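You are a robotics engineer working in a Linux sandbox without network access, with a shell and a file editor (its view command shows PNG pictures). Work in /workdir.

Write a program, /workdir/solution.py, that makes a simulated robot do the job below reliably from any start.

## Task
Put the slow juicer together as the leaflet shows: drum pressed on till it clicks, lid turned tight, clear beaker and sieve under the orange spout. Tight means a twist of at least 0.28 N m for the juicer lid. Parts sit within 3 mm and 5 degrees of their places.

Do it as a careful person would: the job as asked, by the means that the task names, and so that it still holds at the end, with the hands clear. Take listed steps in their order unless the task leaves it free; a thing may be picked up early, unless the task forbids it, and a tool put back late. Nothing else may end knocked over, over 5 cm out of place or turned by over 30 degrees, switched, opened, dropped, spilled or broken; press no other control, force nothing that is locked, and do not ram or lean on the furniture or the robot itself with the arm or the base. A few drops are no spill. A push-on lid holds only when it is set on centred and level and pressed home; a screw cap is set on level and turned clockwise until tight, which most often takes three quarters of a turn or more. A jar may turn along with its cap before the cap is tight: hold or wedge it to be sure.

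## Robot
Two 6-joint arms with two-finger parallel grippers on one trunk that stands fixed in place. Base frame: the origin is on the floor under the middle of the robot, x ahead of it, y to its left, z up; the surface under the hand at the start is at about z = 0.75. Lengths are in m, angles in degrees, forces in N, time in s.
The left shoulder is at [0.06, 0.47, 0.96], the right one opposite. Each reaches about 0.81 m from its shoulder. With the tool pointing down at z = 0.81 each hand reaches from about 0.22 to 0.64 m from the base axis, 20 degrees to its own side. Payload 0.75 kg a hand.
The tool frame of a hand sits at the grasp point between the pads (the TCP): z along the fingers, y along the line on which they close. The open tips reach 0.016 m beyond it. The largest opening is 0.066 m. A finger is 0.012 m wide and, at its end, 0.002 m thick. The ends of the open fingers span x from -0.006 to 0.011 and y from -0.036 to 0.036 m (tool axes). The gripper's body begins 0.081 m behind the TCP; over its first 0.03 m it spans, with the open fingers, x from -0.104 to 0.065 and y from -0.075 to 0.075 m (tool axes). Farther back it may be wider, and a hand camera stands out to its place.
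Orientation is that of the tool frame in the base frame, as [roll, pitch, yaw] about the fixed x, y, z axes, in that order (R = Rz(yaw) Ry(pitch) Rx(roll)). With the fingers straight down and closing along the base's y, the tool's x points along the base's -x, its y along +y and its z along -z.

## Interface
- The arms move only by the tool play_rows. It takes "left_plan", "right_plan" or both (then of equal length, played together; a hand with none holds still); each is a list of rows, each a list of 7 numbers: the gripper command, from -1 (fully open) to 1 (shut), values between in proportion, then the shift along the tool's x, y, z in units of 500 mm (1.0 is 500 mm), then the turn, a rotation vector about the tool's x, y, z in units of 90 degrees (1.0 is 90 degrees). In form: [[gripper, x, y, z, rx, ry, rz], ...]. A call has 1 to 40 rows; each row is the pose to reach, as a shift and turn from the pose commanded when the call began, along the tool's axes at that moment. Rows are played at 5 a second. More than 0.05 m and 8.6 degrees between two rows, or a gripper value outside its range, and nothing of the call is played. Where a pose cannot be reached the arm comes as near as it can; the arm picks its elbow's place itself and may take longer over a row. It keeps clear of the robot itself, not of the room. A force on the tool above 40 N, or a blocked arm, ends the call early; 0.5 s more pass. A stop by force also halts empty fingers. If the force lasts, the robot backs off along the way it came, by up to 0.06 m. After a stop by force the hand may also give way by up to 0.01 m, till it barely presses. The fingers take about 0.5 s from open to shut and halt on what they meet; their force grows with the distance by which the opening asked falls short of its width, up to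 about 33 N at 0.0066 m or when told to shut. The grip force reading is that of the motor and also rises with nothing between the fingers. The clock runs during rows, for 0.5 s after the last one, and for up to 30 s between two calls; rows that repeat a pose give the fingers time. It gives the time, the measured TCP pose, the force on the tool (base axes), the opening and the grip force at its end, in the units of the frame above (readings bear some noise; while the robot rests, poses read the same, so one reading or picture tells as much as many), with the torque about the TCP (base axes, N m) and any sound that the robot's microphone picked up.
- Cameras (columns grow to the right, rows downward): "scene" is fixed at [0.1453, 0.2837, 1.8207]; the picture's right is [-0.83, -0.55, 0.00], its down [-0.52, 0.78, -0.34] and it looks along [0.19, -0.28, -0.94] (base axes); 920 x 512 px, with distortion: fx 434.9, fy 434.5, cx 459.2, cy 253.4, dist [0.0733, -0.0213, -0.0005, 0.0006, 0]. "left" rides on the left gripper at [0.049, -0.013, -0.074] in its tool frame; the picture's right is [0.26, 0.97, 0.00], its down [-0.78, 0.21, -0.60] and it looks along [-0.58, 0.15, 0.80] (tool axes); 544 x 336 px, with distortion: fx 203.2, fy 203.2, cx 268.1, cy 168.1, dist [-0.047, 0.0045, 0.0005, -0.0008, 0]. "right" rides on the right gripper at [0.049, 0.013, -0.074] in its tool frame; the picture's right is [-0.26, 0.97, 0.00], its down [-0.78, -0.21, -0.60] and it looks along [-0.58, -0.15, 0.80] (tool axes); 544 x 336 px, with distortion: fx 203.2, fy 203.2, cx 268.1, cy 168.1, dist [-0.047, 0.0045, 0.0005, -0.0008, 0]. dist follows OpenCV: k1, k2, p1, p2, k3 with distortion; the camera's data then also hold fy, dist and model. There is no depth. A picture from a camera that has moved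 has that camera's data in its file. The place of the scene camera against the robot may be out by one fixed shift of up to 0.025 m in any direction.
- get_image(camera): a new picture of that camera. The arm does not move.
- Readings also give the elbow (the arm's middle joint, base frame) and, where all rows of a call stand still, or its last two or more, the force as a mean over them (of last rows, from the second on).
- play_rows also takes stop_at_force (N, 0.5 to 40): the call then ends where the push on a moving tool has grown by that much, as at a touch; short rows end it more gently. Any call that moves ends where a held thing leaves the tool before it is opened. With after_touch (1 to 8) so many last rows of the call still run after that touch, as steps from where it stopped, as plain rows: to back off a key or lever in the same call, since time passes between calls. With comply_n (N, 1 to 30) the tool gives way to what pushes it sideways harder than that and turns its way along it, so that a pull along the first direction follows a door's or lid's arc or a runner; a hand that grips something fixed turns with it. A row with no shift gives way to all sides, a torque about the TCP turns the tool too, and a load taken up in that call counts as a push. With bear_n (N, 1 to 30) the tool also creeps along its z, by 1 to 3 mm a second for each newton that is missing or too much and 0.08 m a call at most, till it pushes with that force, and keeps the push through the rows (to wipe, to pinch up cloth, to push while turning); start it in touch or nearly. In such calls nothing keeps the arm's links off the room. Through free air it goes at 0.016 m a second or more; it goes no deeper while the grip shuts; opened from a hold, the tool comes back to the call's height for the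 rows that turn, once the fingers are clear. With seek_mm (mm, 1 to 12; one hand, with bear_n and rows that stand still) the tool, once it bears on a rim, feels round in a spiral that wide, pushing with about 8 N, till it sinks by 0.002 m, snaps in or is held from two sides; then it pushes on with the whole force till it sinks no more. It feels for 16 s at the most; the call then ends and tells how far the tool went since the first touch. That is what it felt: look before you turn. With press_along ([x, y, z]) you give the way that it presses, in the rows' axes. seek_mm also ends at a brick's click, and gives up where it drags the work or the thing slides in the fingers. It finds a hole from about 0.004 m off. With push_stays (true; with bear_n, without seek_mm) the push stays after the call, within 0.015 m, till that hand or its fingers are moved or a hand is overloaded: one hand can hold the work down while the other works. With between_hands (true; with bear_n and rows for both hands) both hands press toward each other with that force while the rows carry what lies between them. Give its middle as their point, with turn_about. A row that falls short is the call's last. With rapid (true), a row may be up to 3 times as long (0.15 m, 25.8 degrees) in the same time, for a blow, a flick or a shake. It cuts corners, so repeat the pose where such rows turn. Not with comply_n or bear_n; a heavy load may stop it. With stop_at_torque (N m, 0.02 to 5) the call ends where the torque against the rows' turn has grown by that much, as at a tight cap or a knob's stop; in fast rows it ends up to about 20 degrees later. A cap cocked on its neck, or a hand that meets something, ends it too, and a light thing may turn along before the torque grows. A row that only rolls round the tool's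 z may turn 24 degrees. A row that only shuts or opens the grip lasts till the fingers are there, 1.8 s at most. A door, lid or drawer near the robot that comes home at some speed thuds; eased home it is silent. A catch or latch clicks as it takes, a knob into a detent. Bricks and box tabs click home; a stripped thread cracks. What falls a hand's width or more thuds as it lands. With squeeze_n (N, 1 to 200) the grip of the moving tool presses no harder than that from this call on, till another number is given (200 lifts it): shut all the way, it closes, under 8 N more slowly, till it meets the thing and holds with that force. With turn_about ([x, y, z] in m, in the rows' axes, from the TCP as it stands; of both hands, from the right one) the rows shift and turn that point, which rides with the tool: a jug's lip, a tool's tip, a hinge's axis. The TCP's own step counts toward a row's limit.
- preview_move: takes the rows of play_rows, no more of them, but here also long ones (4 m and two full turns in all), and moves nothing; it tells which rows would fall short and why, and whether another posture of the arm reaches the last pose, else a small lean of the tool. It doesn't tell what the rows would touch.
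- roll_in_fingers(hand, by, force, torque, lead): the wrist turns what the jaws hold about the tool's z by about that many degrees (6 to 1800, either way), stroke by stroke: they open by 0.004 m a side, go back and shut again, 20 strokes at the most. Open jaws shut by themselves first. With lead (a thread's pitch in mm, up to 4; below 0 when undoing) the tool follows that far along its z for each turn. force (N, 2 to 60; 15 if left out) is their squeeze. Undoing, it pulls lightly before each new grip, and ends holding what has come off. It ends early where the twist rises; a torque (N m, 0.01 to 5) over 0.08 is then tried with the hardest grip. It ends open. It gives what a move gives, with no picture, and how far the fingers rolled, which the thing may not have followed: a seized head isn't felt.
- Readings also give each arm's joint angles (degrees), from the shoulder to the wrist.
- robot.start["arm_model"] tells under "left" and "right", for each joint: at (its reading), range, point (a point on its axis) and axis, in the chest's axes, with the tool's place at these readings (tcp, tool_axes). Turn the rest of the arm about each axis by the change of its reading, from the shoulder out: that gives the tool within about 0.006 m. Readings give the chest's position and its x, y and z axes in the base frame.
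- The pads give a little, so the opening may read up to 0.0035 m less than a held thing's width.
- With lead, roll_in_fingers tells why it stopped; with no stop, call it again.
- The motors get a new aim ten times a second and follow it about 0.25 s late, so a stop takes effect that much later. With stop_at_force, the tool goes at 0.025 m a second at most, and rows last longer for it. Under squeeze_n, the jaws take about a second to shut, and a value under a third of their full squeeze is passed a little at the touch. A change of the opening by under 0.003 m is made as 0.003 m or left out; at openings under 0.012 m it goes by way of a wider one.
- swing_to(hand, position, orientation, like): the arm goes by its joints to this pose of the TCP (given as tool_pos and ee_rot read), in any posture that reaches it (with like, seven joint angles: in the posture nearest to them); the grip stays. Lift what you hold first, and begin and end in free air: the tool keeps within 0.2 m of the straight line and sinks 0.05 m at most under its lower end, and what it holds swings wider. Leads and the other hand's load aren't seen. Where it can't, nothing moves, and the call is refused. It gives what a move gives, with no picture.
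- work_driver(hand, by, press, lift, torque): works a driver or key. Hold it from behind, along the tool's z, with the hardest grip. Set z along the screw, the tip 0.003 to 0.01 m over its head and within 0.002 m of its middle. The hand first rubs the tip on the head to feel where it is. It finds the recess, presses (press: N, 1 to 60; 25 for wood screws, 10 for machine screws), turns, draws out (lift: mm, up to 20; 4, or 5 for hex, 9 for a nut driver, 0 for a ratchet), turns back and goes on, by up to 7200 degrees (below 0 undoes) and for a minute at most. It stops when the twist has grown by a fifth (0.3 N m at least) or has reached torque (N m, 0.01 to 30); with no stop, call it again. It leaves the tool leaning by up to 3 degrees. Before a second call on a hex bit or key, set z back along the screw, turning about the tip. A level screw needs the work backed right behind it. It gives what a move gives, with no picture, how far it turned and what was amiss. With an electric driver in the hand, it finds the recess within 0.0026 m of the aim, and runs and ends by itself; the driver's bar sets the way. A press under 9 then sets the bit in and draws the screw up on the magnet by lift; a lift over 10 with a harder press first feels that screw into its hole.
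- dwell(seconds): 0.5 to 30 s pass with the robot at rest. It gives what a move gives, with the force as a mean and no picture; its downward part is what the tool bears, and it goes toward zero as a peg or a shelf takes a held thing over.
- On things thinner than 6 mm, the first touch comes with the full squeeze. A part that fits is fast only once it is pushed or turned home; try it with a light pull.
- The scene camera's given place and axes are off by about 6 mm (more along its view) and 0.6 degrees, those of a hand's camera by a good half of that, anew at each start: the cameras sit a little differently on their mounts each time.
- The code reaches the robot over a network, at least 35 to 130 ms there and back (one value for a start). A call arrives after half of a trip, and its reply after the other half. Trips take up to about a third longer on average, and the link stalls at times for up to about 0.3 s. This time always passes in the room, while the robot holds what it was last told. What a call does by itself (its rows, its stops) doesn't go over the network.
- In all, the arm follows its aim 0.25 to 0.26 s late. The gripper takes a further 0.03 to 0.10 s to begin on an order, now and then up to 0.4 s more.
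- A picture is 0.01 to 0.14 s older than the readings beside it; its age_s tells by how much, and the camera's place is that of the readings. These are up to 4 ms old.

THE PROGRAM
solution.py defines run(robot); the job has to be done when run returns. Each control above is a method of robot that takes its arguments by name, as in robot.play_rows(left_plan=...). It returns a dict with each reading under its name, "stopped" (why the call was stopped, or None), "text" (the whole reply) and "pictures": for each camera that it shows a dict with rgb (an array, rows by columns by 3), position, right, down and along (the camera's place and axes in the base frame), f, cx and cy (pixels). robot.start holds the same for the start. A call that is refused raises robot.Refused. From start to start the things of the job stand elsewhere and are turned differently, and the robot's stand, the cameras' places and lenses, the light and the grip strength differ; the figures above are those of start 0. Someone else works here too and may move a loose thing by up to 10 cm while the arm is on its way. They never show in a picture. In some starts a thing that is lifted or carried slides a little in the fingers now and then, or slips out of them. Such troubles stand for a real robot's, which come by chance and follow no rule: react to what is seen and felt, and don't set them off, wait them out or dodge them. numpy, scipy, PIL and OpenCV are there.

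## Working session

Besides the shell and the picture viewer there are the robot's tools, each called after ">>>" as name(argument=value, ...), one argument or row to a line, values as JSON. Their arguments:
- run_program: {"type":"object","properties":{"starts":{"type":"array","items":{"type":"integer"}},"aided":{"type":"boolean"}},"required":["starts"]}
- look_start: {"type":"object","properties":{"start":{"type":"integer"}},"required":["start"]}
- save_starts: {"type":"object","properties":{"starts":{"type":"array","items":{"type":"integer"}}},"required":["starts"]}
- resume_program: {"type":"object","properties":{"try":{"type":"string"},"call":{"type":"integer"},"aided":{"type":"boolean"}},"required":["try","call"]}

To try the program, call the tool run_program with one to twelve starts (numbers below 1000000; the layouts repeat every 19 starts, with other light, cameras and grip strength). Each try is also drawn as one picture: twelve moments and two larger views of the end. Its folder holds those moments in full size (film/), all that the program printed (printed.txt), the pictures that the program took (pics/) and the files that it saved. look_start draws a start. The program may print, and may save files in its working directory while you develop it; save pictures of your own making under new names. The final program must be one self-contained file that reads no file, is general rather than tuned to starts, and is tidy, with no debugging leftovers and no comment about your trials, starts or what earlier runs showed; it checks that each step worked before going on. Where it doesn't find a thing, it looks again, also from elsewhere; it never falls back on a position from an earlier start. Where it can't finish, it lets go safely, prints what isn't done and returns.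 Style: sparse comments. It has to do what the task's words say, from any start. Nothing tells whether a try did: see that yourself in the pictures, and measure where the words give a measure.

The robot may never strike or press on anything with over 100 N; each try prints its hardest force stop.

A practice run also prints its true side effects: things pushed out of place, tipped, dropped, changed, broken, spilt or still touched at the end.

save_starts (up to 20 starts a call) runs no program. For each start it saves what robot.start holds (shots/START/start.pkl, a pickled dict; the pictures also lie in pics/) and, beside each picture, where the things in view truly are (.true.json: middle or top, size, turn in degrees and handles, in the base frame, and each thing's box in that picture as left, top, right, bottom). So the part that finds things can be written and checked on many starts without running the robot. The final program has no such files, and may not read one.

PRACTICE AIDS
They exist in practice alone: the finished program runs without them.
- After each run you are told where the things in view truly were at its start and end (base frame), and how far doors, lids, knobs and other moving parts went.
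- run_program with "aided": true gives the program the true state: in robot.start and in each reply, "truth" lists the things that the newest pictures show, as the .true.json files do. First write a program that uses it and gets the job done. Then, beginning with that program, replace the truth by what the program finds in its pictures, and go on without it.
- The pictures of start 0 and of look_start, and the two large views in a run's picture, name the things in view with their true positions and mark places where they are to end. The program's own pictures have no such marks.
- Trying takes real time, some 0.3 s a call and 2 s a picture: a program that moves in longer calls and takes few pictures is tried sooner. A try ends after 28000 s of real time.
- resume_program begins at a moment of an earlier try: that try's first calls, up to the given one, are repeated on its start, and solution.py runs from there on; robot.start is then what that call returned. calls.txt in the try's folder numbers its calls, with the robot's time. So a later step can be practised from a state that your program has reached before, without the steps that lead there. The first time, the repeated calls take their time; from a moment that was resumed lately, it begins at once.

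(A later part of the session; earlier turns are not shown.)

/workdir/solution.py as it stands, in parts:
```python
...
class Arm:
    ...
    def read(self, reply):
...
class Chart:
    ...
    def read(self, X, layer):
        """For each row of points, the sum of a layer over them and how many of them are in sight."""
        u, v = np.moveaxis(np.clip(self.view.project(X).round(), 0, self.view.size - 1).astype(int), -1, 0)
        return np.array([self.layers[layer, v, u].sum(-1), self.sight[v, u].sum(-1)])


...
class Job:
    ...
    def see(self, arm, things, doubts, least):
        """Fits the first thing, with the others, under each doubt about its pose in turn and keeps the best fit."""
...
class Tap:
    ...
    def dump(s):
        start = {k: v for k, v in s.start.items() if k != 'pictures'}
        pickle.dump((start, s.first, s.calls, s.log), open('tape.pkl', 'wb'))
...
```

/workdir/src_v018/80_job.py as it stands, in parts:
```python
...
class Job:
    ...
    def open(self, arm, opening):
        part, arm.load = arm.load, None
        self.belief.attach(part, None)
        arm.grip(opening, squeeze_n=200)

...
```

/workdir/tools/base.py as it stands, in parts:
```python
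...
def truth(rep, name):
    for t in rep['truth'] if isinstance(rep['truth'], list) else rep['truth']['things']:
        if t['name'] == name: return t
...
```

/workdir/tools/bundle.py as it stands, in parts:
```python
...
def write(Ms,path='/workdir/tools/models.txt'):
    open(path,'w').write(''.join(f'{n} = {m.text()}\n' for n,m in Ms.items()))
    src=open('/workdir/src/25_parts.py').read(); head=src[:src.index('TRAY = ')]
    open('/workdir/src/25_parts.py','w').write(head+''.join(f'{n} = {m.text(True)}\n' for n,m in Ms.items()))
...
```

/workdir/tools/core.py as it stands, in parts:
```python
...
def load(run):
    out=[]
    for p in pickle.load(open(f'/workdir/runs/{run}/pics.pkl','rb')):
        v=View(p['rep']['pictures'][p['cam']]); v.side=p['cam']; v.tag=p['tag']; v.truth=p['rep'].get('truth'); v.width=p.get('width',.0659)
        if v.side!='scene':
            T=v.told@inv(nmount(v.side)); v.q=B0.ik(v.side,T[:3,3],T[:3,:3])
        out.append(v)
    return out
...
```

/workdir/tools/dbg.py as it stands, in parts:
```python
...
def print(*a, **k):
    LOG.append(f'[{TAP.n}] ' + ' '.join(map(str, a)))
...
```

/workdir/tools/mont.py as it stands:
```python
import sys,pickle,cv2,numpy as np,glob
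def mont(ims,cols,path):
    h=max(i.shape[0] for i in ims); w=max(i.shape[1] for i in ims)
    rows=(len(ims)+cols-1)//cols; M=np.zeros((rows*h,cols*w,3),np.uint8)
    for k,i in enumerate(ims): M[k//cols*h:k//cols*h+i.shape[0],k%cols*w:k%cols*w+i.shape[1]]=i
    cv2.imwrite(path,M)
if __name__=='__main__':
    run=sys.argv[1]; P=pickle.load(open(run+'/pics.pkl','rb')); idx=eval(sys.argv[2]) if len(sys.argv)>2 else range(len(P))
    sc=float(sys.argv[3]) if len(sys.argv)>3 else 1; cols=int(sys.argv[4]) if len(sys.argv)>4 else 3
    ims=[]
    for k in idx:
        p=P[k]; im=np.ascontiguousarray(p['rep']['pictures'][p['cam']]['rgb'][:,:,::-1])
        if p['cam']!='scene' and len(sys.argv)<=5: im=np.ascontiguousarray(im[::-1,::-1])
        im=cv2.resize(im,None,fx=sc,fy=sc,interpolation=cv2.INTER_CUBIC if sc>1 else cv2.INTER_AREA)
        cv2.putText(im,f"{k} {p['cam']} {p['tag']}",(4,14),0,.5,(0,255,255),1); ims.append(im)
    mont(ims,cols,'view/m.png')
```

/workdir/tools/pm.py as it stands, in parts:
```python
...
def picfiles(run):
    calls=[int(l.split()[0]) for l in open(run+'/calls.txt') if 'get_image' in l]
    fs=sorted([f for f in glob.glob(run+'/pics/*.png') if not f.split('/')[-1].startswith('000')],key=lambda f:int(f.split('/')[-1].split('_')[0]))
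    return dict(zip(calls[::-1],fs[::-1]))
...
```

```bash
cd /workdir && cat > tools/grips.py <<'EOF'
import pickle,sys,glob
for run in sys.argv[1:]:
  for d in sorted(glob.glob(f'runs/{run}*')):
    start,first,calls,log=pickle.load(open(d+'/tape.pkl','rb'))
    out=[]
    for n,(name,kw,r,_) in enumerate(calls,first+1):
        if name=='play_rows' and 'squeeze_n' in kw:
            side='left' if 'left_plan' in kw else 'right'
            if kw[side+'_plan'][0][0]==1: out.append(f"{n}:{kw['squeeze_n']} w{r[side+'_width']*1000:.1f} f{r[side+'_grip_force']}")
    print(d,' | '.join(out))
EOF
python3 tools/grips.py 018 019; cat tools/pm.py
```

```text
runs/018_start26 65:200 w56.2 f33.2 | 88:200 w57.8 f32.9 | 124:200 w56.0 f33.0 | 148:200 w2.4 f32.8 | 189:5 w27.2 f3.5 | 219:200 w3.2 f33.0 | 252:200 w2.8 f33.1 | 283:200 w12.8 f33.0 | 316:200 w44.8 f32.7 | 336:200 w44.8 f33.3 | 367:200 w44.8 f33.2 | 388:9 w59.8 f6.7 | 414:200 w26.4 f32.7
runs/019_start29 68:200 w56.0 f32.7 | 98:200 w57.8 f33.1 | 121:200 w57.5 f33.1 | 151:200 w1.7 f33.3 | 188:5 w26.7 f3.5 | 216:200 w2.9 f32.5 | 250:200 w3.1 f33.2 | 313:200 w12.7 f32.7 | 345:200 w44.9 f32.9 | 371:200 w44.8 f32.4 | 393:9 w59.8 f5.9 | 428:200 w26.5 f33.0
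runs/019_start30 71:200 w57.3 f32.8 | 96:200 w57.3 f33.1 | 120:200 w56.3 f32.9 | 147:200 w2.6 f32.9 | 179:5 w25.6 f4.0 | 190:5 w26.9 f3.5 | 225:200 w1.0 f33.2 | 235:200 w1.0 f33.1 | 244:200 w1.0 f32.6 | 256:200 w1.0 f33.0 | 269:200 w1.3 f32.6 | 286:200 w2.6 f33.3 | 315:200 w3.8 f32.8 | 354:200 w12.8 f32.8 | 392:200 w44.8 f33.3 | 420:200 w44.5 f32.3 | 447:9 w60.2 f7.0 | 477:200 w26.2 f33.3
runs/019_start31 89:200 w57.8 f32.7 | 114:200 w57.4 f33.4 | 138:200 w57.0 f33.1 | 189:200 w1.5 f33.2 | 227:5 w27.4 f3.5 | 264:200 w3.0 f33.0 | 297:200 w3.8 f32.8 | 335:200 w12.9 f32.4 | 366:200 w12.5 f33.3 | 397:200 w44.8 f33.0 | 424:200 w44.5 f33.3 | 446:9 w59.7 f6.6 | 481:200 w26.2 f32.7 | 513:200 w26.2 f32.4
runs/019_start32 94:200 w57.7 f33.6 | 120:200 w57.4 f32.9 | 157:200 w57.1 f33.3 | 187:200 w1.4 f32.7 | 227:5 w27.3 f4.1 | 263:200 w3.2 f32.8 | 295:200 w3.5 f33.0 | 333:200 w12.8 f33.5 | 363:200 w44.9 f32.8 | 390:200 w44.7 f32.7 | 412:9 w60.0 f6.7 | 442:200 w26.4 f32.9 | 477:200 w26.4 f33.4
runs/019_start33 86:200 w57.3 f33.4 | 112:200 w56.2 f33.2 | 146:200 w56.6 f32.8 | 173:200 w1.6 f32.4 | 221:5 w26.9 f4.0 | 252:200 w2.3 f32.9 | 285:200 w3.9 f32.8 | 305:200 w3.1 f32.8 | 339:200 w12.9 f33.1 | 371:200 w44.9 f32.8 | 396:200 w44.5 f33.4 | 421:9 w60.5 f7.3 | 450:200 w26.1 f32.7
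runs/019_start34 
runs/019_start35 87:200 w56.6 f33.4 | 110:200 w57.0 f32.6 | 135:200 w57.0 f33.2 | 162:200 w1.9 f32.8 | 199:5 w25.5 f4.7 | 208:5 w25.2 f4.5 | 217:5 w25.2 f4.6 | 227:5 w25.2 f4.5 | 236:5 w25.2 f4.5 | 245:5 w25.5 f4.6
runs/019_start36 81:200 w57.6 f33.2 | 106:200 w57.8 f33.0 | 134:200 w57.4 f33.4 | 160:200 w1.6 f32.8 | 195:5 w27.2 f3.3 | 223:200 w2.8 f32.5 | 253:200 w4.0 f33.2 | 289:200 w12.8 f33.0 | 320:200 w44.6 f32.7 | 342:200 w44.8 f33.1 | 369:200 w45.2 f32.6 | 393:9 w60.8 f6.9 | 418:200 w26.4 f32.1
runs/019_start37 91:200 w56.8 f33.5 | 121:200 w57.1 f33.1 | 147:200 w57.8 f33.3 | 195:200 w2.6 f33.1 | 227:5 w28.1 f3.0 | 258:200 w3.0 f33.3 | 291:200 w4.0 f33.0 | 325:200 w12.5 f32.5 | 359:200 w44.9 f33.3 | 382:200 w44.6 f33.4 | 406:9 w59.7 f7.2 | 431:200 w26.4 f33.1
runs/019_start38 68:200 w56.8 f33.7 | 94:200 w56.6 f32.7 | 155:200 w56.8 f32.9 | 184:200 w2.7 f33.0 | 219:5 w27.3 f3.9 | 251:200 w2.1 f33.1 | 283:200 w4.1 f32.8 | 317:200 w12.7 f32.9 | 348:200 w44.5 f33.1 | 375:200 w44.8 f32.8 | 399:9 w60.8 f7.4 | 428:200 w26.5 f33.3
"""pm.py RUN "calls" scale cols [crop x0,y0,x1,y1]: montage of a run's pictures"""
import cv2,glob,sys,numpy as np
sys.path.insert(0,'/workdir/tools')
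from mont import mont
def rundir(r): return glob.glob(f'/workdir/runs/{r}*')[0]
def picfiles(run):
    calls=[int(l.split()[0]) for l in open(run+'/calls.txt') if 'get_image' in l]
    fs=sorted([f for f in glob.glob(run+'/pics/*.png') if not f.split('/')[-1].startswith('000')],key=lambda f:int(f.split('/')[-1].split('_')[0]))
    return dict(zip(calls[::-1],fs[::-1]))
if __name__=='__main__':
  run=rundir(sys.argv[1]); ims=[]; F=picfiles(run)
  sc=float(sys.argv[3]) if len(sys.argv)>3 else 1; cols=int(sys.argv[4]) if len(sys.argv)>4 else 3
  for k in eval(sys.argv[2]):
    if k in F:
        f=F[k]; im=cv2.imread(f)
        if 'scene' not in f: im=im[::-1,::-1].copy()
        if len(sys.argv)>5: x0,y0,x1,y1=eval(sys.argv[5]); im=im[y0:y1,x0:x1]
        im=(255*(im/255.)**.8).astype(np.uint8)
        im=cv2.resize(im,None,fx=sc,fy=sc,interpolation=cv2.INTER_CUBIC if sc>1 else cv2.INTER_AREA); cv2.putText(im,f'{k} '+f.split('_')[-1][:-4],(4,14),0,.5,(0,255,255),1); ims.append(im)
  mont(ims,cols,'/workdir/view/m.png')
```

View /workdir/runs/019_start34/pics/003_scene.png

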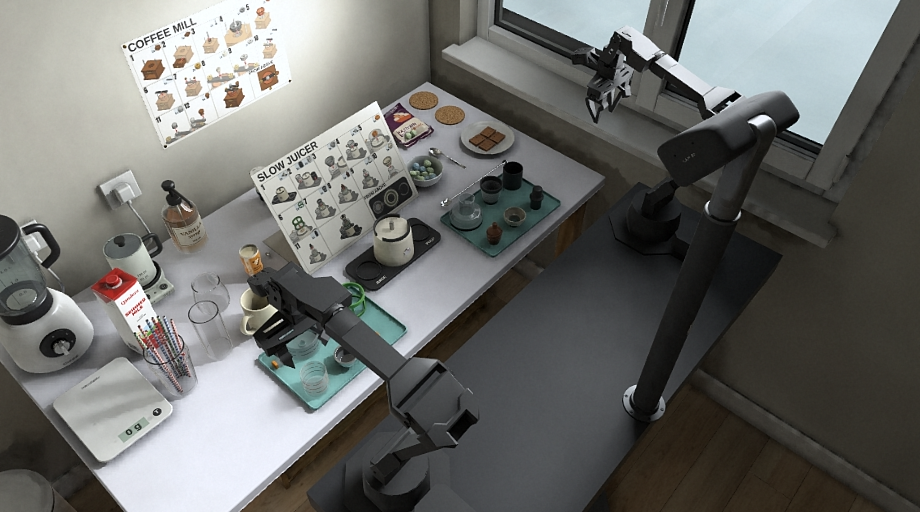

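```bash
cd /workdir && cat > /tmp/cams.py <<'EOF'
import glob,json,pickle,numpy as np
for d in sorted(glob.glob('shots/*'),key=lambda s:int(s.split('/')[1])):
    s=pickle.load(open(d+'/start.pkl','rb')); p=s['pictures']['scene']
    t=json.load(open(glob.glob(d+'/pics/*scene.true.json')[0]))
    t=t if isinstance(t,list) else t.get('things',t)
    b=[x for x in t if x['name']=='slow juicer base']
    print(d,np.round(p['position'],2),np.round(p['along'],2),round(p['f']),b and b[0]['centre'],np.round(s['arm_model']['left']['point'][1],3),np.round(s['chest position'],3))
for d in sorted(glob.glob('runs/01[79]*')):
    p=json.load(open(d+'/pics/000_scene.json')); print(d,np.round(p['position'],2),np.round(p['along'],2))
EOF
python3 /tmp/cams.py
```

```text
shots/0 [0.15 0.28 1.82] [ 0.19 -0.28 -0.94] 435 [0.55, 0.055, 0.813] [0.06 0.47 0.  ] [-0.   -0.    0.96]
shots/1 [0.23 0.25 1.81] [ 0.17 -0.27 -0.95] 437 [0.6, 0.055, 0.813] [0.06 0.47 0.  ] [-0.    0.    0.96]
shots/2 [-0.07 -0.67  1.92] [ 0.33  0.48 -0.81] 683 [0.55, 0.005, 0.813] [0.06 0.47 0.  ] [ 0.   -0.    0.96]
shots/3 [0.09 0.25 1.78] [ 0.18 -0.27 -0.94] 460 [0.5, 0.005, 0.813] [0.06 0.47 0.  ] [0.   0.   0.96]
shots/4 [-0.01 -0.05  1.79] [ 0.36  0.04 -0.93] 682 [0.5, 0.005, 0.813] [0.06 0.47 0.  ] [-0.    0.    0.96]
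shots/5 [0.2  0.1  1.83] [ 0.18 -0.18 -0.97] 494 [0.55, 0.005, 0.813] [0.06 0.47 0.  ] [-0.    0.    0.96]
shots/6 [0.21 0.21 1.79] [ 0.19 -0.3  -0.93] 435 [0.6, -0.045, 0.813] [0.06 0.47 0.  ] [-0.   -0.    0.96]
shots/7 [0.11 0.04 1.81] [ 0.25 -0.19 -0.95] 617 [0.547, -0.097, 0.813] [0.06 0.47 0.  ] [-0.    0.    0.96]
shots/8 [ 0.06 -0.18  1.81] [ 0.17  0.13 -0.98] 480 [0.45, 0.005, 0.813] [0.06 0.47 0.  ] [ 0.   -0.    0.96]
shots/9 [0.27 0.18 1.81] [ 0.1  -0.25 -0.96] 455 [0.606, -0.046, 0.813] [0.06 0.47 0.  ] [ 0.   -0.    0.96]
shots/10 [0.12 0.29 2.12] [ 0.21 -0.3  -0.93] 626 [0.61, -0.047, 0.813] [0.06 0.47 0.  ] [ 0.   -0.    0.96]
shots/11 [0.27 0.03 1.84] [ 0.25 -0.   -0.97] 683 [0.602, 0.056, 0.813] [0.06 0.47 0.  ] [ 0.   -0.    0.96]
shots/12 [ 0.03 -0.12  1.78] [ 0.27  0.13 -0.95] 506 [0.5, 0.055, 0.813] [0.06 0.47 0.  ] [ 0.   -0.    0.96]
shots/13 [0.2  0.13 1.83] [ 0.18 -0.16 -0.97] 508 [0.55, 0.055, 0.813] [0.06 0.47 0.  ] [-0.    0.    0.96]
shots/14 [-0.    0.83  1.91] [ 0.23 -0.56 -0.79] 634 [0.5, 0.055, 0.813] [0.06 0.47 0.  ] [0.   0.   0.96]
shots/15 [ 0.19 -0.12  1.83] [ 0.16  0.07 -0.99] 506 [0.55, 0.005, 0.813] [0.06 0.47 0.  ] [-0.    0.    0.96]
shots/16 [-0.06  0.79  1.83] [ 0.27 -0.62 -0.74] 660 [0.464, -0.046, 0.813] [0.06 0.47 0.  ] [-0.   -0.    0.96]
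shots/17 [0.03 0.74 1.96] [ 0.22 -0.52 -0.83] 610 [0.5, 0.055, 0.813] [0.06 0.47 0.  ] [0.   0.   0.96]
shots/18 [0.12 0.2  1.84] [ 0.15 -0.18 -0.97] 408 [0.5, 0.055, 0.813] [0.06 0.47 0.  ] [-0.    0.    0.96]
runs/017_start19 [ 0.01 -0.01  2.18] [ 0.28  0.02 -0.96]
runs/017_start20 [ 0.26 -0.11  1.83] [ 0.12  0.09 -0.99]
runs/017_start21 [ 0.05 -0.08  2.17] [ 0.25  0.04 -0.97]
runs/017_start22 [0.   0.37 2.1 ] [ 0.21 -0.3  -0.93]
runs/017_start23 [-0.01  0.3   2.13] [ 0.21 -0.23 -0.95]
runs/017_start24 [0.16 0.1  1.82] [ 0.19 -0.16 -0.97]
runs/017_start25 [0.27 0.1  1.83] [ 0.1  -0.18 -0.98]
runs/017_start26 [0.04 0.12 2.15] [ 0.22 -0.18 -0.96]
runs/017_start27 [ 0.12 -0.01  1.85] [ 0.17 -0.01 -0.99]
runs/017_start28 [0.06 0.28 2.1 ] [ 0.23 -0.27 -0.94]
runs/019_start29 [0.19 0.09 1.82] [ 0.23 -0.22 -0.95]
runs/019_start30 [0.26 0.04 1.84] [ 0.23 -0.04 -0.97]
runs/019_start31 [0.13 0.19 1.82] [ 0.14 -0.19 -0.97]
runs/019_start32 [0.2  0.14 1.83] [ 0.17 -0.18 -0.97]
runs/019_start33 [-0.07 -0.02  2.15] [ 0.31  0.04 -0.95]
runs/019_start34 [-0.41  0.82  2.14] [ 0.45 -0.5  -0.74]
runs/019_start35 [-0.02 -0.11  1.82] [ 0.34  0.01 -0.94]
runs/019_start36 [0.17 0.37 1.79] [ 0.14 -0.34 -0.93]
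runs/019_start37 [0.14 0.15 1.84] [ 0.08 -0.1  -0.99]
runs/019_start38 [0.06 0.36 2.15] [ 0.21 -0.27 -0.94]
```

```bash
cd /workdir && python3 - <<'EOF'
import glob,cv2,sys
sys.path.insert(0,'tools')
from mont import mont
ims=[]
for d in sorted(glob.glob('runs/01[79]*')):
    f=sorted(glob.glob(d+'/pics/*scene.png'))[1]
    im=cv2.resize(cv2.imread(f),None,fx=.42,fy=.42,interpolation=cv2.INTER_AREA); cv2.putText(im,d[-2:],(4,14),0,.5,(0,255,255),1); ims.append(im)
mont(ims,4,'view/m.png')
EOF
```

```text
(no output)
```

View /workdir/view/m.png

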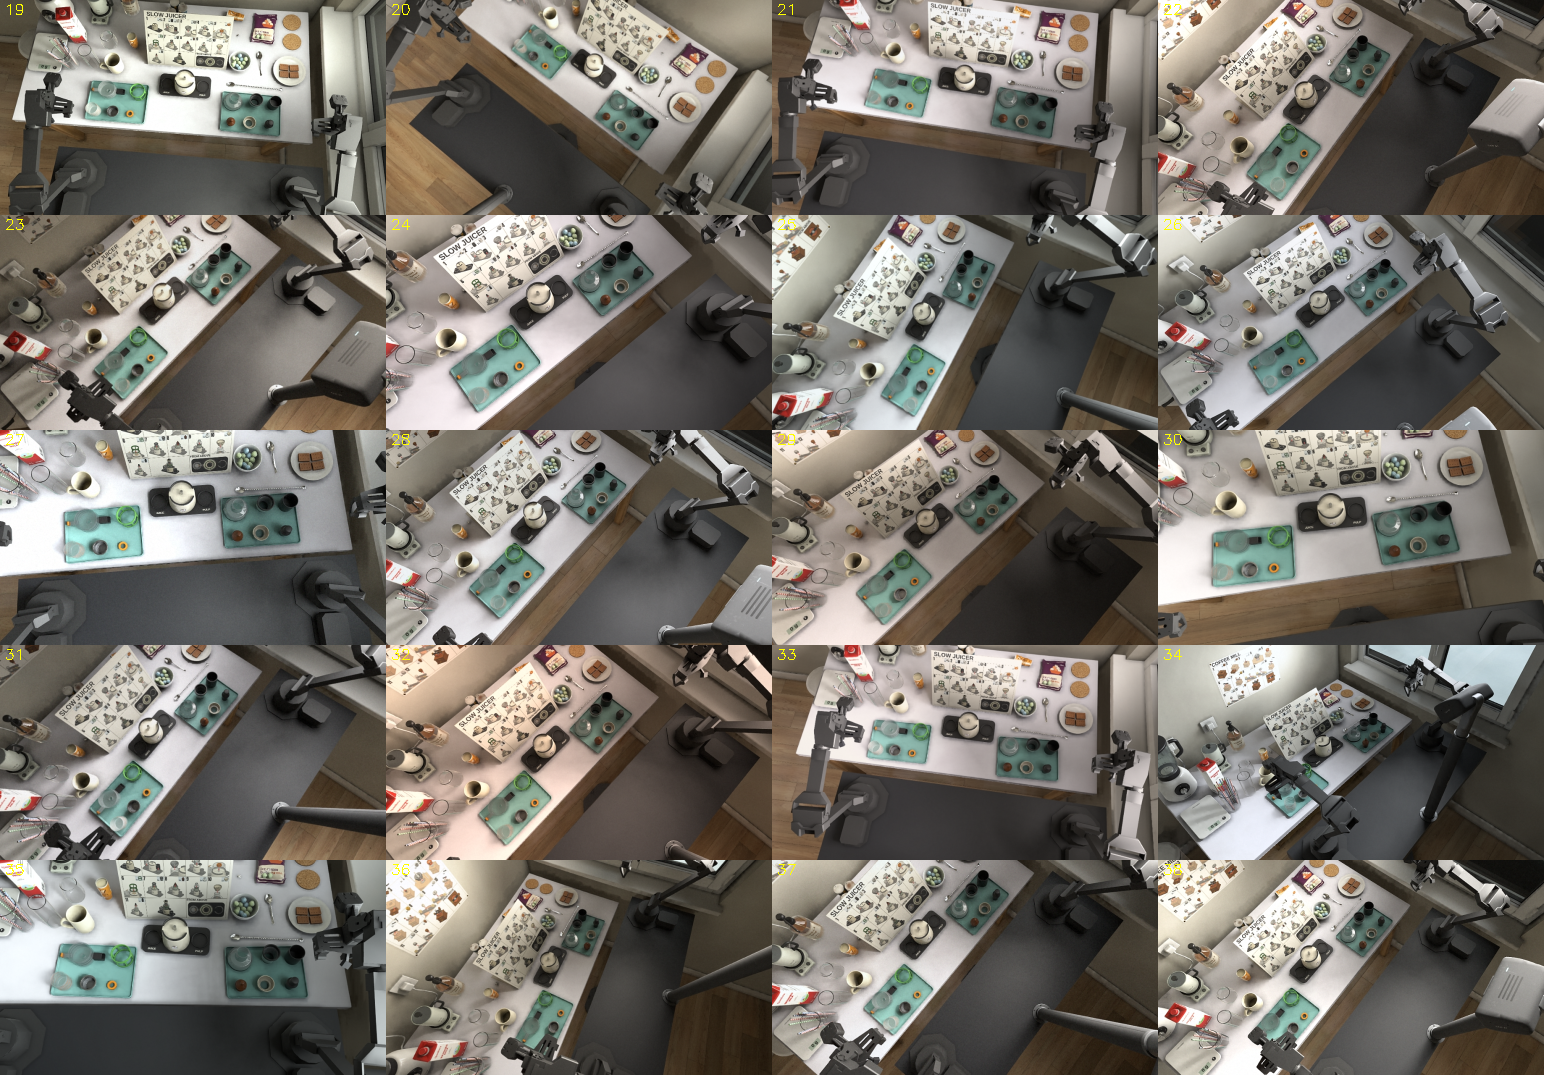

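```bash
cd /workdir && show(){ f=runs/019_start$1/log.txt; awk -v a=$2 -v b=$3 '{n=substr($1,2,length($1)-2)+0; if(n>=a&&n<=b) print}' $f | cut -c1-175; }; echo "--31 auger"; show 31 350 366 | grep -v "fit.*;.*;.*;.*;.*;.*;.*;.*;.*;.*;"; echo "--31 pusher";  show 31 493 500; echo "--32 pusher"; show 32 456 463; echo "--33 clear"; show 33 58 84 | grep -v move; echo "--33 seal"; show 33 202 216 | grep -v move;  echo "--33 strainer"; show 33 285 299; echo "--36 lid"; show 36 320 335
```

```text
--31 auger
[350]    fit auger 0.60 d0.7; base 0.60 d0.3; clear  0.43 d0.2; sieve 0.69 d0.2; drum 0.60 d0.2; cage 0.66 d0.2; strain 0.72 d0.3
[350]    fit auger 0.63 d1.9; base 0.61 d0.4; clear  0.43 d0.2; sieve 0.69 d0.2; drum 0.60 d0.2; seal 0.03 d0.2; cage 0.66 d0.3; strain 0.72 d0.3
[350]     watch auger belief [-0.1, 0.9, 16.5] 0.7 true [-2.0, 0.1, 17.0] 1 yaw -16.0
[351]      move r 1 by [0.8, -0.3, -1.5] miss [-0.7, -0.0, 0.1] F [-0.8, -1.0, -1.7] w 12.9  off [-0.9, -0.1, 15.1]
[352]      move r 3 by [0.7, -0.0, -6.0] miss [0.4, 0.7, 0.5] F [2.2, 4.4, 0.3] w 12.9  off [0.4, 0.8, 9.6]
[353]      move r 3 by [-0.4, -0.7, -6.6] miss [0.7, 0.3, 1.4] F [2.9, 5.3, 1.2] w 12.9  off [0.8, 0.6, 4.4]
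[354]      move r 3 by [-0.7, -0.4, -7.4] miss [0.7, 0.3, 2.9] F [-2.9, -6.2, -3.4] w 12.9  off [0.9, 0.4, -0.1]
[354]   lowered auger belief [0.9, 0.4, -0.1] 0.2 true [-1.0, 0.1, -0.0] 1 yaw -15.0
[356]      move r 7 by [-7.9, -13.1, 32.5] miss [1.0, 0.8, -0.0] F [3.6, 6.7, 1.6] w 27.7 
[358]    fit auger 0.56 d0.4; base 0.64 d0.3; clear  0.41 d0.3; sieve 0.59 d0.2; drum 0.60 d0.2; cage 0.67 d0.2; strain 0.65 d0.2
[358]    fit auger 0.64 d4.9; base 0.64 d0.3; clear  0.41 d0.3; sieve 0.59 d0.2; drum 0.60 d0.2; cage 0.67 d0.2; strain 0.64 d0.2
[358]   NOT SEATED auger belief [2.2, -1.5, -4.1] 4.8 true [-1.1, -0.9, -0.0] 0 yaw -15.0
[358] Auger: it does not sit right; trying again.
[359]      move r 10 by [-6.6, -11.0, 57.1] miss [-0.1, 0.8, 1.3] F [1.1, 4.3, 0.5] w 65.7 
[359]   choose auger left [10.3, 20.0, 0.0, -50.0, -50.0]
[359]   choose auger right [11.0, 25.0, 0.0, 60.0, 60.0]
[360]      move r 20 by [-92.0, -523.4, 69.5] miss [0.5, -0.4, 2.8] F [-0.1, 1.2, 0.6] w 65.7 
[360]   choose auger left [10.3, 20.0, 0.0, -50.0, -50.0]
[361]      move l 15 by [88.8, -386.0, -95.0] miss [0.3, 1.2, -1.8] F [-1.4, 1.0, -0.9] w 66.1 
[362]    fit auger 0.59 d4.3
[362]    fit auger 0.58 d4.3
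[363]      move l 5 by [9.0, -19.1, -46.2] miss [-0.3, -0.5, -0.3] F [-1.3, 1.2, -0.2] w 33.8 
[364]    fit auger 0.59 d1.3
[364]    fit auger 0.58 d1.5
[365]      move l 5 by [4.1, -4.8, -19.1] miss [-0.7, 0.6, -0.6] F [-2.3, 2.8, -1.8] w 33.8 
[366]   held 12.5
--31 pusher
[493]      move r 3 by [-0.1, -0.8, -7.5] miss [-0.0, 0.5, -0.2] F [5.5, 10.2, 3.2] w 26.2  off [0.2, 0.6, 23.2]
[494]      move r 3 by [-0.0, -0.6, -8.6] miss [-0.9, 0.4, 2.3] F [3.0, 7.2, 1.9] w 26.2  off [-0.8, 0.7, 17.0]
[495]      move r 4 by [0.9, -0.4, -11.2] miss [-0.6, 0.4, -0.3] F [4.8, 9.3, 2.2] w 26.2  off [-0.5, 0.7, 5.5]
[496]      move r 3 by [0.6, -0.5, -8.5] miss [-0.4, 0.9, 4.2] F [2.3, 5.1, 4.3] w 26.2  off [0.1, 1.6, 1.3]
[496]   lowered pusher belief [0.1, 1.6, 1.3] 0.7 true [0.1, 1.0, -0.0] 1 yaw 55.0
[498]      move r 7 by [-9.6, -17.1, 36.0] miss [-0.2, 0.2, 1.2] F [1.6, 3.4, 2.4] w 41.4 
[500]    fit pusher 0.49 d1.2; base 0.53 d0.4; clear  0.28 d0.2; sieve 0.56 d0.2; drum 0.32 d0.5; seal 0.02 d0.5; cage 0.38 d0.5; strain 0.22 d0.5; auger 0.18 d0.5; lid 0.59 d
[500]    fit pusher 0.60 d3.9; base 0.53 d0.4; clear  0.28 d0.2; sieve 0.57 d0.2; drum 0.34 d0.5; seal 0.02 d0.5; cage 0.38 d0.5; strain 0.22 d0.5; auger 0.19 d0.5; lid 0.59 d
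[500]   NOT SEATED pusher belief [0.9, -4.1, -1.2] 7.1 true [0.1, 1.0, -0.0] 0 yaw 55.0
[500] Pusher: it does not sit right; trying again.
--32 pusher
[456]      move r 3 by [0.5, -0.1, -7.5] miss [0.5, 0.3, -2.0] F [7.1, 9.9, 1.7] w 26.4  off [0.7, 0.3, 17.5]
[457]      move r 2 by [-0.6, -0.2, -5.5] miss [0.5, 0.6, 1.6] F [0.3, 1.7, -0.2] w 26.4  off [0.8, 0.8, 13.6]
[458]      move r 4 by [-0.6, -0.6, -9.1] miss [0.1, -0.2, 2.2] F [2.6, 4.8, 1.3] w 26.4  off [0.2, -0.0, 6.7]
[459]      move r 4 by [-0.2, 0.3, -9.7] miss [1.0, 0.1, 4.0] F [1.1, 1.7, 0.4] w 26.4  off [1.4, 0.3, 1.0]
[459]   lowered pusher belief [1.4, 0.3, 1.0] 0.4 true [1.0, -0.1, -0.0] 1 yaw 58.0
[461]      move r 7 by [-12.9, -23.2, 31.3] miss [0.5, -0.6, 0.6] F [0.0, 0.1, -0.2] w 41.2 
[463]    fit pusher 0.47 d1.5; sieve 0.48 d1.1; drum 0.26 d0.6; cage 0.31 d0.6; strain 0.21 d0.6; auger 0.14 d0.6; lid 0.51 d0.6; feed c 0.69 d0.7
[463]    fit pusher 0.55 d3.5; sieve 0.50 d1.2; drum 0.25 d0.7; cage 0.32 d0.7; strain 0.20 d0.7; auger 0.15 d0.7; lid 0.51 d0.6; feed c 0.69 d0.6
[463]   NOT SEATED pusher belief [2.9, -0.9, -0.7] 2.5 true [1.0, -0.1, -0.0] 0 yaw 58.0
[463] Pusher: it does not sit right; trying again.
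--33 clear
[59]    fit base 0.86 d0.6
[59]    fit base 0.86 d0.7
[59]   base at [0.35  0.064 0.75 ] 2.1 ([0.348, 0.063, 0.813], [0.75, 0.876], -88.0, 0)
[59] == [59] before clear beaker  cpu 14
[60]   choose clear beaker left [0.3, 20.0, 0.0, 40.0, -60.0]
[62]    fit clear  0.45 d0.8
[62]    fit clear  0.45 d0.8
[62] Clear beaker: it is not where it was; trying again.
[65]    fit left t 0.63 d0.8
[67]    fit left t 0.68 d0.9
[69]    fit left t 0.66 d1.3
[69]   survey: missing []
[69]   choose clear beaker left [0.3, 20.0, 0.0, 40.0, -60.0]
[71]    fit clear  0.45 d0.7
[71]    fit clear  0.45 d0.7
[71] Clear beaker: it is not where it was; trying again.
[74]    fit left t 0.63 d0.3
[76]    fit left t 0.67 d0.6
[78]    fit left t 0.66 d1.0
[78]   survey: missing []
[78]   choose clear beaker left [0.3, 20.0, 0.0, 40.0, -60.0]
[80]    fit clear  0.45 d0.5
[80]    fit clear  0.45 d0.5
[82]    fit clear  0.50 d0.3
[82]    fit clear  0.50 d0.3
--33 seal
[203]    fit seal 0.85 d1.2
[203]    fit seal 0.85 d1.3
[205]    fit seal 0.09 d1.1
[205]    fit seal 0.13 d7.9
[205] Seal: it is not where it was; trying again.
[209]    fit left t 0.66 d1.1
[211]    fit left t 0.72 d0.6
[213]    fit left t 0.67 d0.5
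[213]   survey: missing []
[213]   choose seal left [0.5, 5.0, 0.0, 0.0, -50.0]
[215]    fit seal 0.83 d1.6
[215]    fit seal 0.83 d1.6
--33 strainer
[285]   held 3.9
[286]      move r 5 by [0.6, -0.7, 25.0] miss [-0.0, -1.0, -1.0] F [0.8, 0.2, -0.7] w 3.9 
[287]    fit strain 0.69 d0.8
[287]    fit strain 0.69 d0.8
[288]    call 288 says stopped in row 5 (right hand): the held thing left the tool; the commanded pose is now the measured one | stopped in row 5 (right hand): the held thing 
[288]      move r 19 by [-105.5, 310.2, 160.5] miss [109.9, -308.7, -74.7] F [-0.6, -0.8, -1.6] w 0.0 
[288] Strainer: the right arm was held up; trying again.
[290]      move r 10 by [-7.8, -6.4, 58.3] miss [2.0, 1.6, 9.1] F [0.9, -0.3, -0.7] w 19.9 
[291]      move r 6 by [-6.0, -25.8, -8.0] miss [1.6, 1.7, 6.5] F [-1.5, -0.3, 0.0] w 65.5 
[293]    fit right  0.62 d0.8
[294]      move r 6 by [-57.9, -56.3, -52.2] miss [-0.2, 0.1, -3.2] F [3.1, 1.0, 0.4] w 65.5 
[295]    fit right  0.51 d0.8
[296]      move r 12 by [31.8, 32.4, -6.9] miss [-2.1, -0.8, -4.9] F [-0.9, 0.3, -2.2] w 65.5 
[297]    fit right  0.39 d0.5
[297]   survey: missing []
[297]   choose strainer right [4.9, 20.0, -1.0, 30.0, 50.0]
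[298]      move r 8 by [31.3, 20.3, -33.2] miss [-1.5, -1.7, -2.1] F [-3.1, -2.0, -1.7] w 65.5 
[299]    fit strain 0.77 d1.6
[299]    fit strain 0.77 d1.6
--36 lid
[320]   held 44.6
[321]      move r 6 by [0.9, -0.1, 25.4] miss [-0.8, -0.1, -2.0] F [1.8, 1.3, -1.3] w 44.6 
[322]    fit lid 0.53 d0.8
[322]    fit lid 0.53 d0.8
[323]    call 323 says stopped in row 6 (right hand): the held thing left the tool; the commanded pose is now the measured one | stopped in row 6 (right hand): the held thing 
[323]      move r 23 by [-94.9, 197.9, 182.6] miss [113.0, -194.7, -95.1] F [2.4, 1.8, 1.9] w 0.0 
[323] Lid: the right arm was held up; trying again.
[325]      move r 10 by [-17.0, -2.9, 54.3] miss [2.5, 2.5, 10.7] F [3.4, 4.4, 2.2] w 20.0 
[326]      move r 11 by [-5.3, -7.4, -10.7] miss [1.0, 1.2, 8.8] F [0.7, -0.2, 0.6] w 65.6 
[328]    fit right  0.63 d1.7
[329]      move r 6 by [-56.9, -68.2, -53.6] miss [-1.5, -0.1, -5.1] F [1.2, 1.7, 0.0] w 65.6 
[330]    fit right  0.58 d0.9
[331]      move r 11 by [47.6, 35.9, -3.0] miss [-1.1, -1.9, -5.0] F [1.3, 1.3, -1.6] w 65.6 
[332]    fit right  0.51 d0.7
[332]   survey: missing []
[332]   choose lid right [0.2, 35.0, 0.0, 10.0, 60.0]
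[333]      move r 13 by [-39.4, 28.0, -40.1] miss [-0.6, -0.4, -0.2] F [1.6, 1.6, -0.5] w 65.6 
[334]    fit lid 0.52 d1.6
[334]    fit lid 0.52 d1.8
[335]      move r 3 by [20.2, 4.9, -27.0] miss [-0.5, -2.7, -2.8] F [-0.9, -0.8, -1.5] w 65.6 
```

```bash
cd /workdir && python3 - <<'EOF'
import pickle
for run,rng,side in (('018_start26',range(316,321),'right'),('019_start33',range(286,292),'right'),('019_start36',range(321,326),'right')):
    start,first,calls,log=pickle.load(open(f'runs/{run}/tape.pkl','rb'))
    for n in rng:
        name,kw,r,_=calls[n-1]
        if name=='play_rows': print(run,n,r[side+'_width'],r[side+'_grip_force'],r['stopped'])
EOF
python3 tools/pm.py 019_start30 "[185,192,194,196,201,209,215]" 2.2 3 "(170,60,380,260)"
```

```text
018_start26 316 0.0448 32.7 None
018_start26 317 0.0 25.0 stopped in row 8 (right hand): the held thing left the tool; the commanded pose is now the measured one
018_start26 318 0.02 0.0 None
018_start26 319 0.02 0.1 None
018_start26 320 0.066 0.0 None
019_start33 286 0.0039 32.9 None
019_start33 288 0.0 25.3 stopped in row 5 (right hand): the held thing left the tool; the commanded pose is now the measured one
019_start33 289 0.0199 0.1 None
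019_start33 290 0.0199 0.0 None
019_start33 291 0.0655 0.0 None
019_start36 321 0.0446 33.4 None
019_start36 323 0.0 25.4 stopped in row 6 (right hand): the held thing left the tool; the commanded pose is now the measured one
019_start36 324 0.02 0.1 None
019_start36 325 0.02 0.1 None
```

View /workdir/view/m.png

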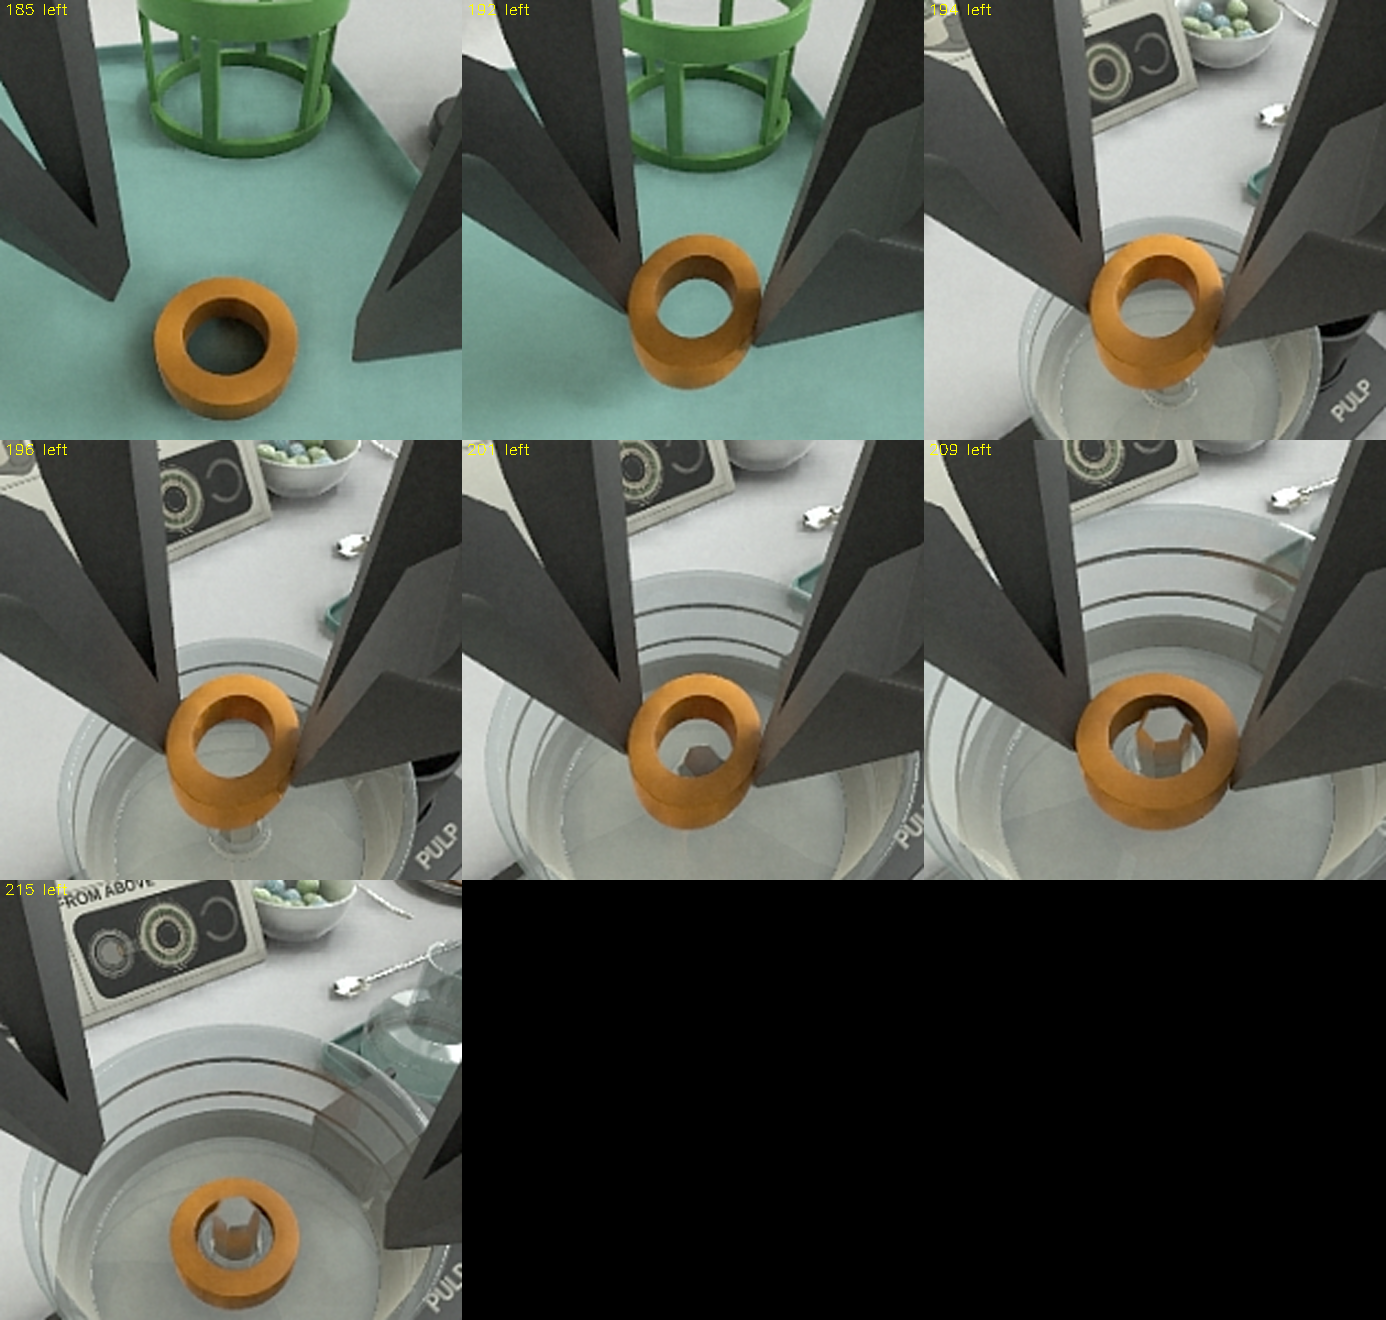

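```bash
cd /workdir && head -5 runs/019_start30/calls.txt | cut -c1-200; grep -h "snap" -A1 runs/01[89]*/log.txt | grep push | cut -c1-120; for d in runs/019*; do echo $d $(grep -c "push \[" $d/log.txt) $(grep "push \[" $d/log.txt | tail -2 | sed 's/.*F \[\([^]]*\)\].*/\1/' | awk -F, '{printf "%s ",$3}'); done
cat > tools/replay.py <<'EOF'
"""replay.py RUN: replays a dbg run offline with its own solution.py, and saves the job's state before each see() in cases.pkl"""
import sys,glob,pickle,re,os,json,cv2,numpy as np
sys.path.insert(0,'/workdir/tools')
from pm import picfiles
class Fake:
    class Refused(Exception): pass
    def __init__(s,d):
        s.d=d; start,first,s.calls,_=pickle.load(open(d+'/tape.pkl','rb')); s.k=0; s.F=picfiles(d)
        s.says={int(m.group(1)):m.group(2) for m in re.finditer(r'call (\d+) says (.*)',open(d+'/log.txt').read())}
        start['pictures']={}
        for c in ('left','right','scene'):
            p=json.load(open(f'{d}/pics/000_{c}.json')); p['rgb']=cv2.imread(f'{d}/pics/000_{c}.png')[...,::-1].copy(); start['pictures'][c]=p
        s.start=start
    def __getattr__(s,name):
        def call(**kw):
            n,k,r,pics=s.calls[s.k]; s.k+=1
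            assert n==name,(s.k,n,name)
            r=dict(r,text=s.says.get(s.k,''))
            r['pictures']={c:dict(p,rgb=cv2.imread(s.F[s.k])[...,::-1].copy()) for c,p in pics.items()}
            return r
        return call
if __name__=='__main__':
  for d in sorted(glob.glob(f'/workdir/runs/{sys.argv[1]}*')):
    if os.path.exists(d+'/cases.pkl'): continue
    g={'__name__':'sol'}; exec(open(d+'/solution.py').read(),g); cases=[]; see=g['Job'].see
    def hook(job,arm,things,*a,**k):
        cases.append(dict(n=g['TAP'].n+1,who=sys._getframe(1).f_code.co_name,arm=arm.name,things=[t.name for t in things],args=a,job=g['frozen'](job)))
        r=see(job,arm,things,*a,**k); cases[-1]['truth']={k:g['TAP'].truth[k] for k in g['TAP'].fresh}; return r
    g['Job'].see=hook; os.makedirs('/tmp/rp',exist_ok=True); os.chdir('/tmp/rp')
    g['run'](Fake(d)); pickle.dump(cases,open(d+'/cases.pkl','wb')); print(d,len(cases))
EOF
cat runs/019_start30/pics/000_left.json | head -c 700; time python3 tools/replay.py 019_start29
```

```text
1 1.9 s swing_to
2 3.7 s swing_to
3 3.8 s get_image
4 9.9 s play_rows
5 10.0 s get_image
[176]      play r push [400.1, -88.5, 902.9] F [3.6, 3.6, 26.3] T [-0.11, 0.11, -0.06] w 64.6
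[178]      play r push [461.1, -36.0, 904.4] F [2.2, 3.3, 29.1] T [-0.28, 0.2, -0.03] w 64.7
[171]      play l push [457.6, 56.6, 902.3] F [-6.1, 7.4, 23.5] T [0.01, -0.1, 0.06] w 63.4
[217]      play l push [365.3, 63.8, 902.3] F [-0.5, 2.2, 23.6] T [-0.18, -0.26, 0.0] w 63.8
[216]      play l push [422.6, 53.0, 902.7] F [-4.6, 4.2, 19.2] T [-0.06, -0.28, 0.08] w 64.7
[200]      play l push [353.4, 60.3, 903.2] F [-0.5, 1.5, 24.5] T [-0.13, -0.3, 0.04] w 64.0
[188]      play r push [314.5, -61.6, 903.9] F [0.8, 1.5, 27.9] T [0.02, 0.2, 0.03] w 64.8
[187]      play l push [358.2, 54.7, 902.7] F [-0.5, 0.7, 25.9] T [-0.23, 0.11, -0.08] w 64.4
[219]      play l push [357.8, 62.5, 903.2] F [1.2, -1.4, 20.6] T [0.02, -0.07, 0.02] w 64.4
[211]      play l push [413.2, 46.3, 902.6] F [-5.0, 5.6, 22.5] T [-0.04, -0.38, 0.04] w 64.1
runs/019_start29 4 21.7 29.1
runs/019_start30 4 22.7 23.5
runs/019_start31 4 20.5 23.6
runs/019_start32 3 19.8 19.2
runs/019_start33 4 21.0 24.5
runs/019_start34 0
runs/019_start35 4 22.1 27.9
runs/019_start36 4 21.4 25.9
runs/019_start37 3 16.5 20.6
runs/019_start38 4 19.7 22.5
{"position": [0.2787, 0.1218, 1.0696], "right": [-0.2527, 0.9674, 0.02], "down": [0.7843, 0.1927, 0.5897], "along": [0.5666, 0.1647, -0.8074], "f": 203.2, "cx": 268.1, "cy": 168.1, "fy": 203.2, "dist": [-0.047, 0.0045, 0.0005, -0.0008, 0], "model": "radial", "age_s": 0.023}[69] CRASH Traceback (most recent call last):
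  File "<string>", line 1493, in run
  File "<string>", line 1358, in run
  File "<string>", line 1350, in work
  File "<string>", line 1468, in g
  File 
/workdir/runs/019_start29 20
real	0m17.016s
user	0m19.106s
sys	0m0.698s
```

```bash
cd /workdir && rm runs/019_start29/cases.pkl && python3 - <<'EOF'
s=open('tools/replay.py').read()
s=s.replace("""            n,k,r,pics=s.calls[s.k]; s.k+=1
            assert n==name,(s.k,n,name)
""","""            kind=lambda n,k:(n,'squeeze_n' in k,'left_plan' in k)
            want=kind(name,kw)
            if s.k<len(s.calls) and kind(*s.calls[s.k][:2])!=want and want[:2]==('play_rows',False):
                s.tap().calls.pop(); return s.last['left' if 'left_plan' in kw else 'right']
            while kind(*s.calls[s.k][:2])!=want:
                n,k,r,_=s.calls[s.k]; s.k+=1; s.tap().calls.append(None); assert n=='play_rows' and 'squeeze_n' not in k,(s.k,n,name)
                s.job.arms['right_plan' in k].read(dict(r,text=s.says.get(s.k,'')))
            n,k,r,pics=s.calls[s.k]; s.k+=1
""").replace("            return r\n        return call","            if name!='get_image': s.last[kw.get('hand') or ('left' if 'left_plan' in kw else 'right')]=r\n            return r\n        return call")
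s=s.replace("s.k=0;","s.k=0; s.last={};").replace("        cases.append(dict(n=g['TAP'].n+1,","        fake.job=job; cases.append(dict(n=None,").replace("cases[-1]['truth']=","cases[-1]['n']=fake.k; cases[-1]['truth']=")
s=s.replace("g['run'](Fake(d));","fake=Fake(d); fake.tap=lambda:g['TAP']; g['run'](fake);")
open('tools/replay.py','w').write(s)
EOF
(OMP_NUM_THREADS=1 python3 tools/replay.py "019_start3[0-3]" > /tmp/r1.txt 2>&1 &  OMP_NUM_THREADS=1 python3 tools/replay.py "019_start3[5-8]" > /tmp/r2.txt 2>&1; OMP_NUM_THREADS=1 python3 tools/replay.py "019_start29" >> /tmp/r2.txt 2>&1; wait); cut -c1-110 /tmp/r1.txt /tmp/r2.txt | grep -v "trying again"
```

```text
[431] The lid is tight: 1.21 N m after 105 degrees.
[506] The juicer is put together.
/workdir/runs/019_start30 109
[435] The lid is tight: 0.82 N m after 112 degrees.
[540] The juicer is put together.
/workdir/runs/019_start31 123
[399] The lid is tight: 0.97 N m after 105 degrees.
[503] The juicer is put together.
/workdir/runs/019_start32 114
[407] The lid is tight: 0.76 N m after 112 degrees.
[478] The juicer is put together.
/workdir/runs/019_start33 105
[247] Stopped: the seal could not be fitted. Not fitted: seal, cage, strainer, auger, lid, feed cone, pusher
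/workdir/runs/019_start35 59
[380] The lid is tight: 1.00 N m after 112 degrees.
[443] The juicer is put together.
/workdir/runs/019_start36 101
[393] The lid is tight: 0.79 N m after 112 degrees.
[455] The juicer is put together.
/workdir/runs/019_start37 108
[383] The lid is tight: 0.77 N m after 98 degrees.
[449] The juicer is put together.
/workdir/runs/019_start38 102
[380] The lid is tight: 0.95 N m after 105 degrees.
[453] The juicer is put together.
/workdir/runs/019_start29 101
```

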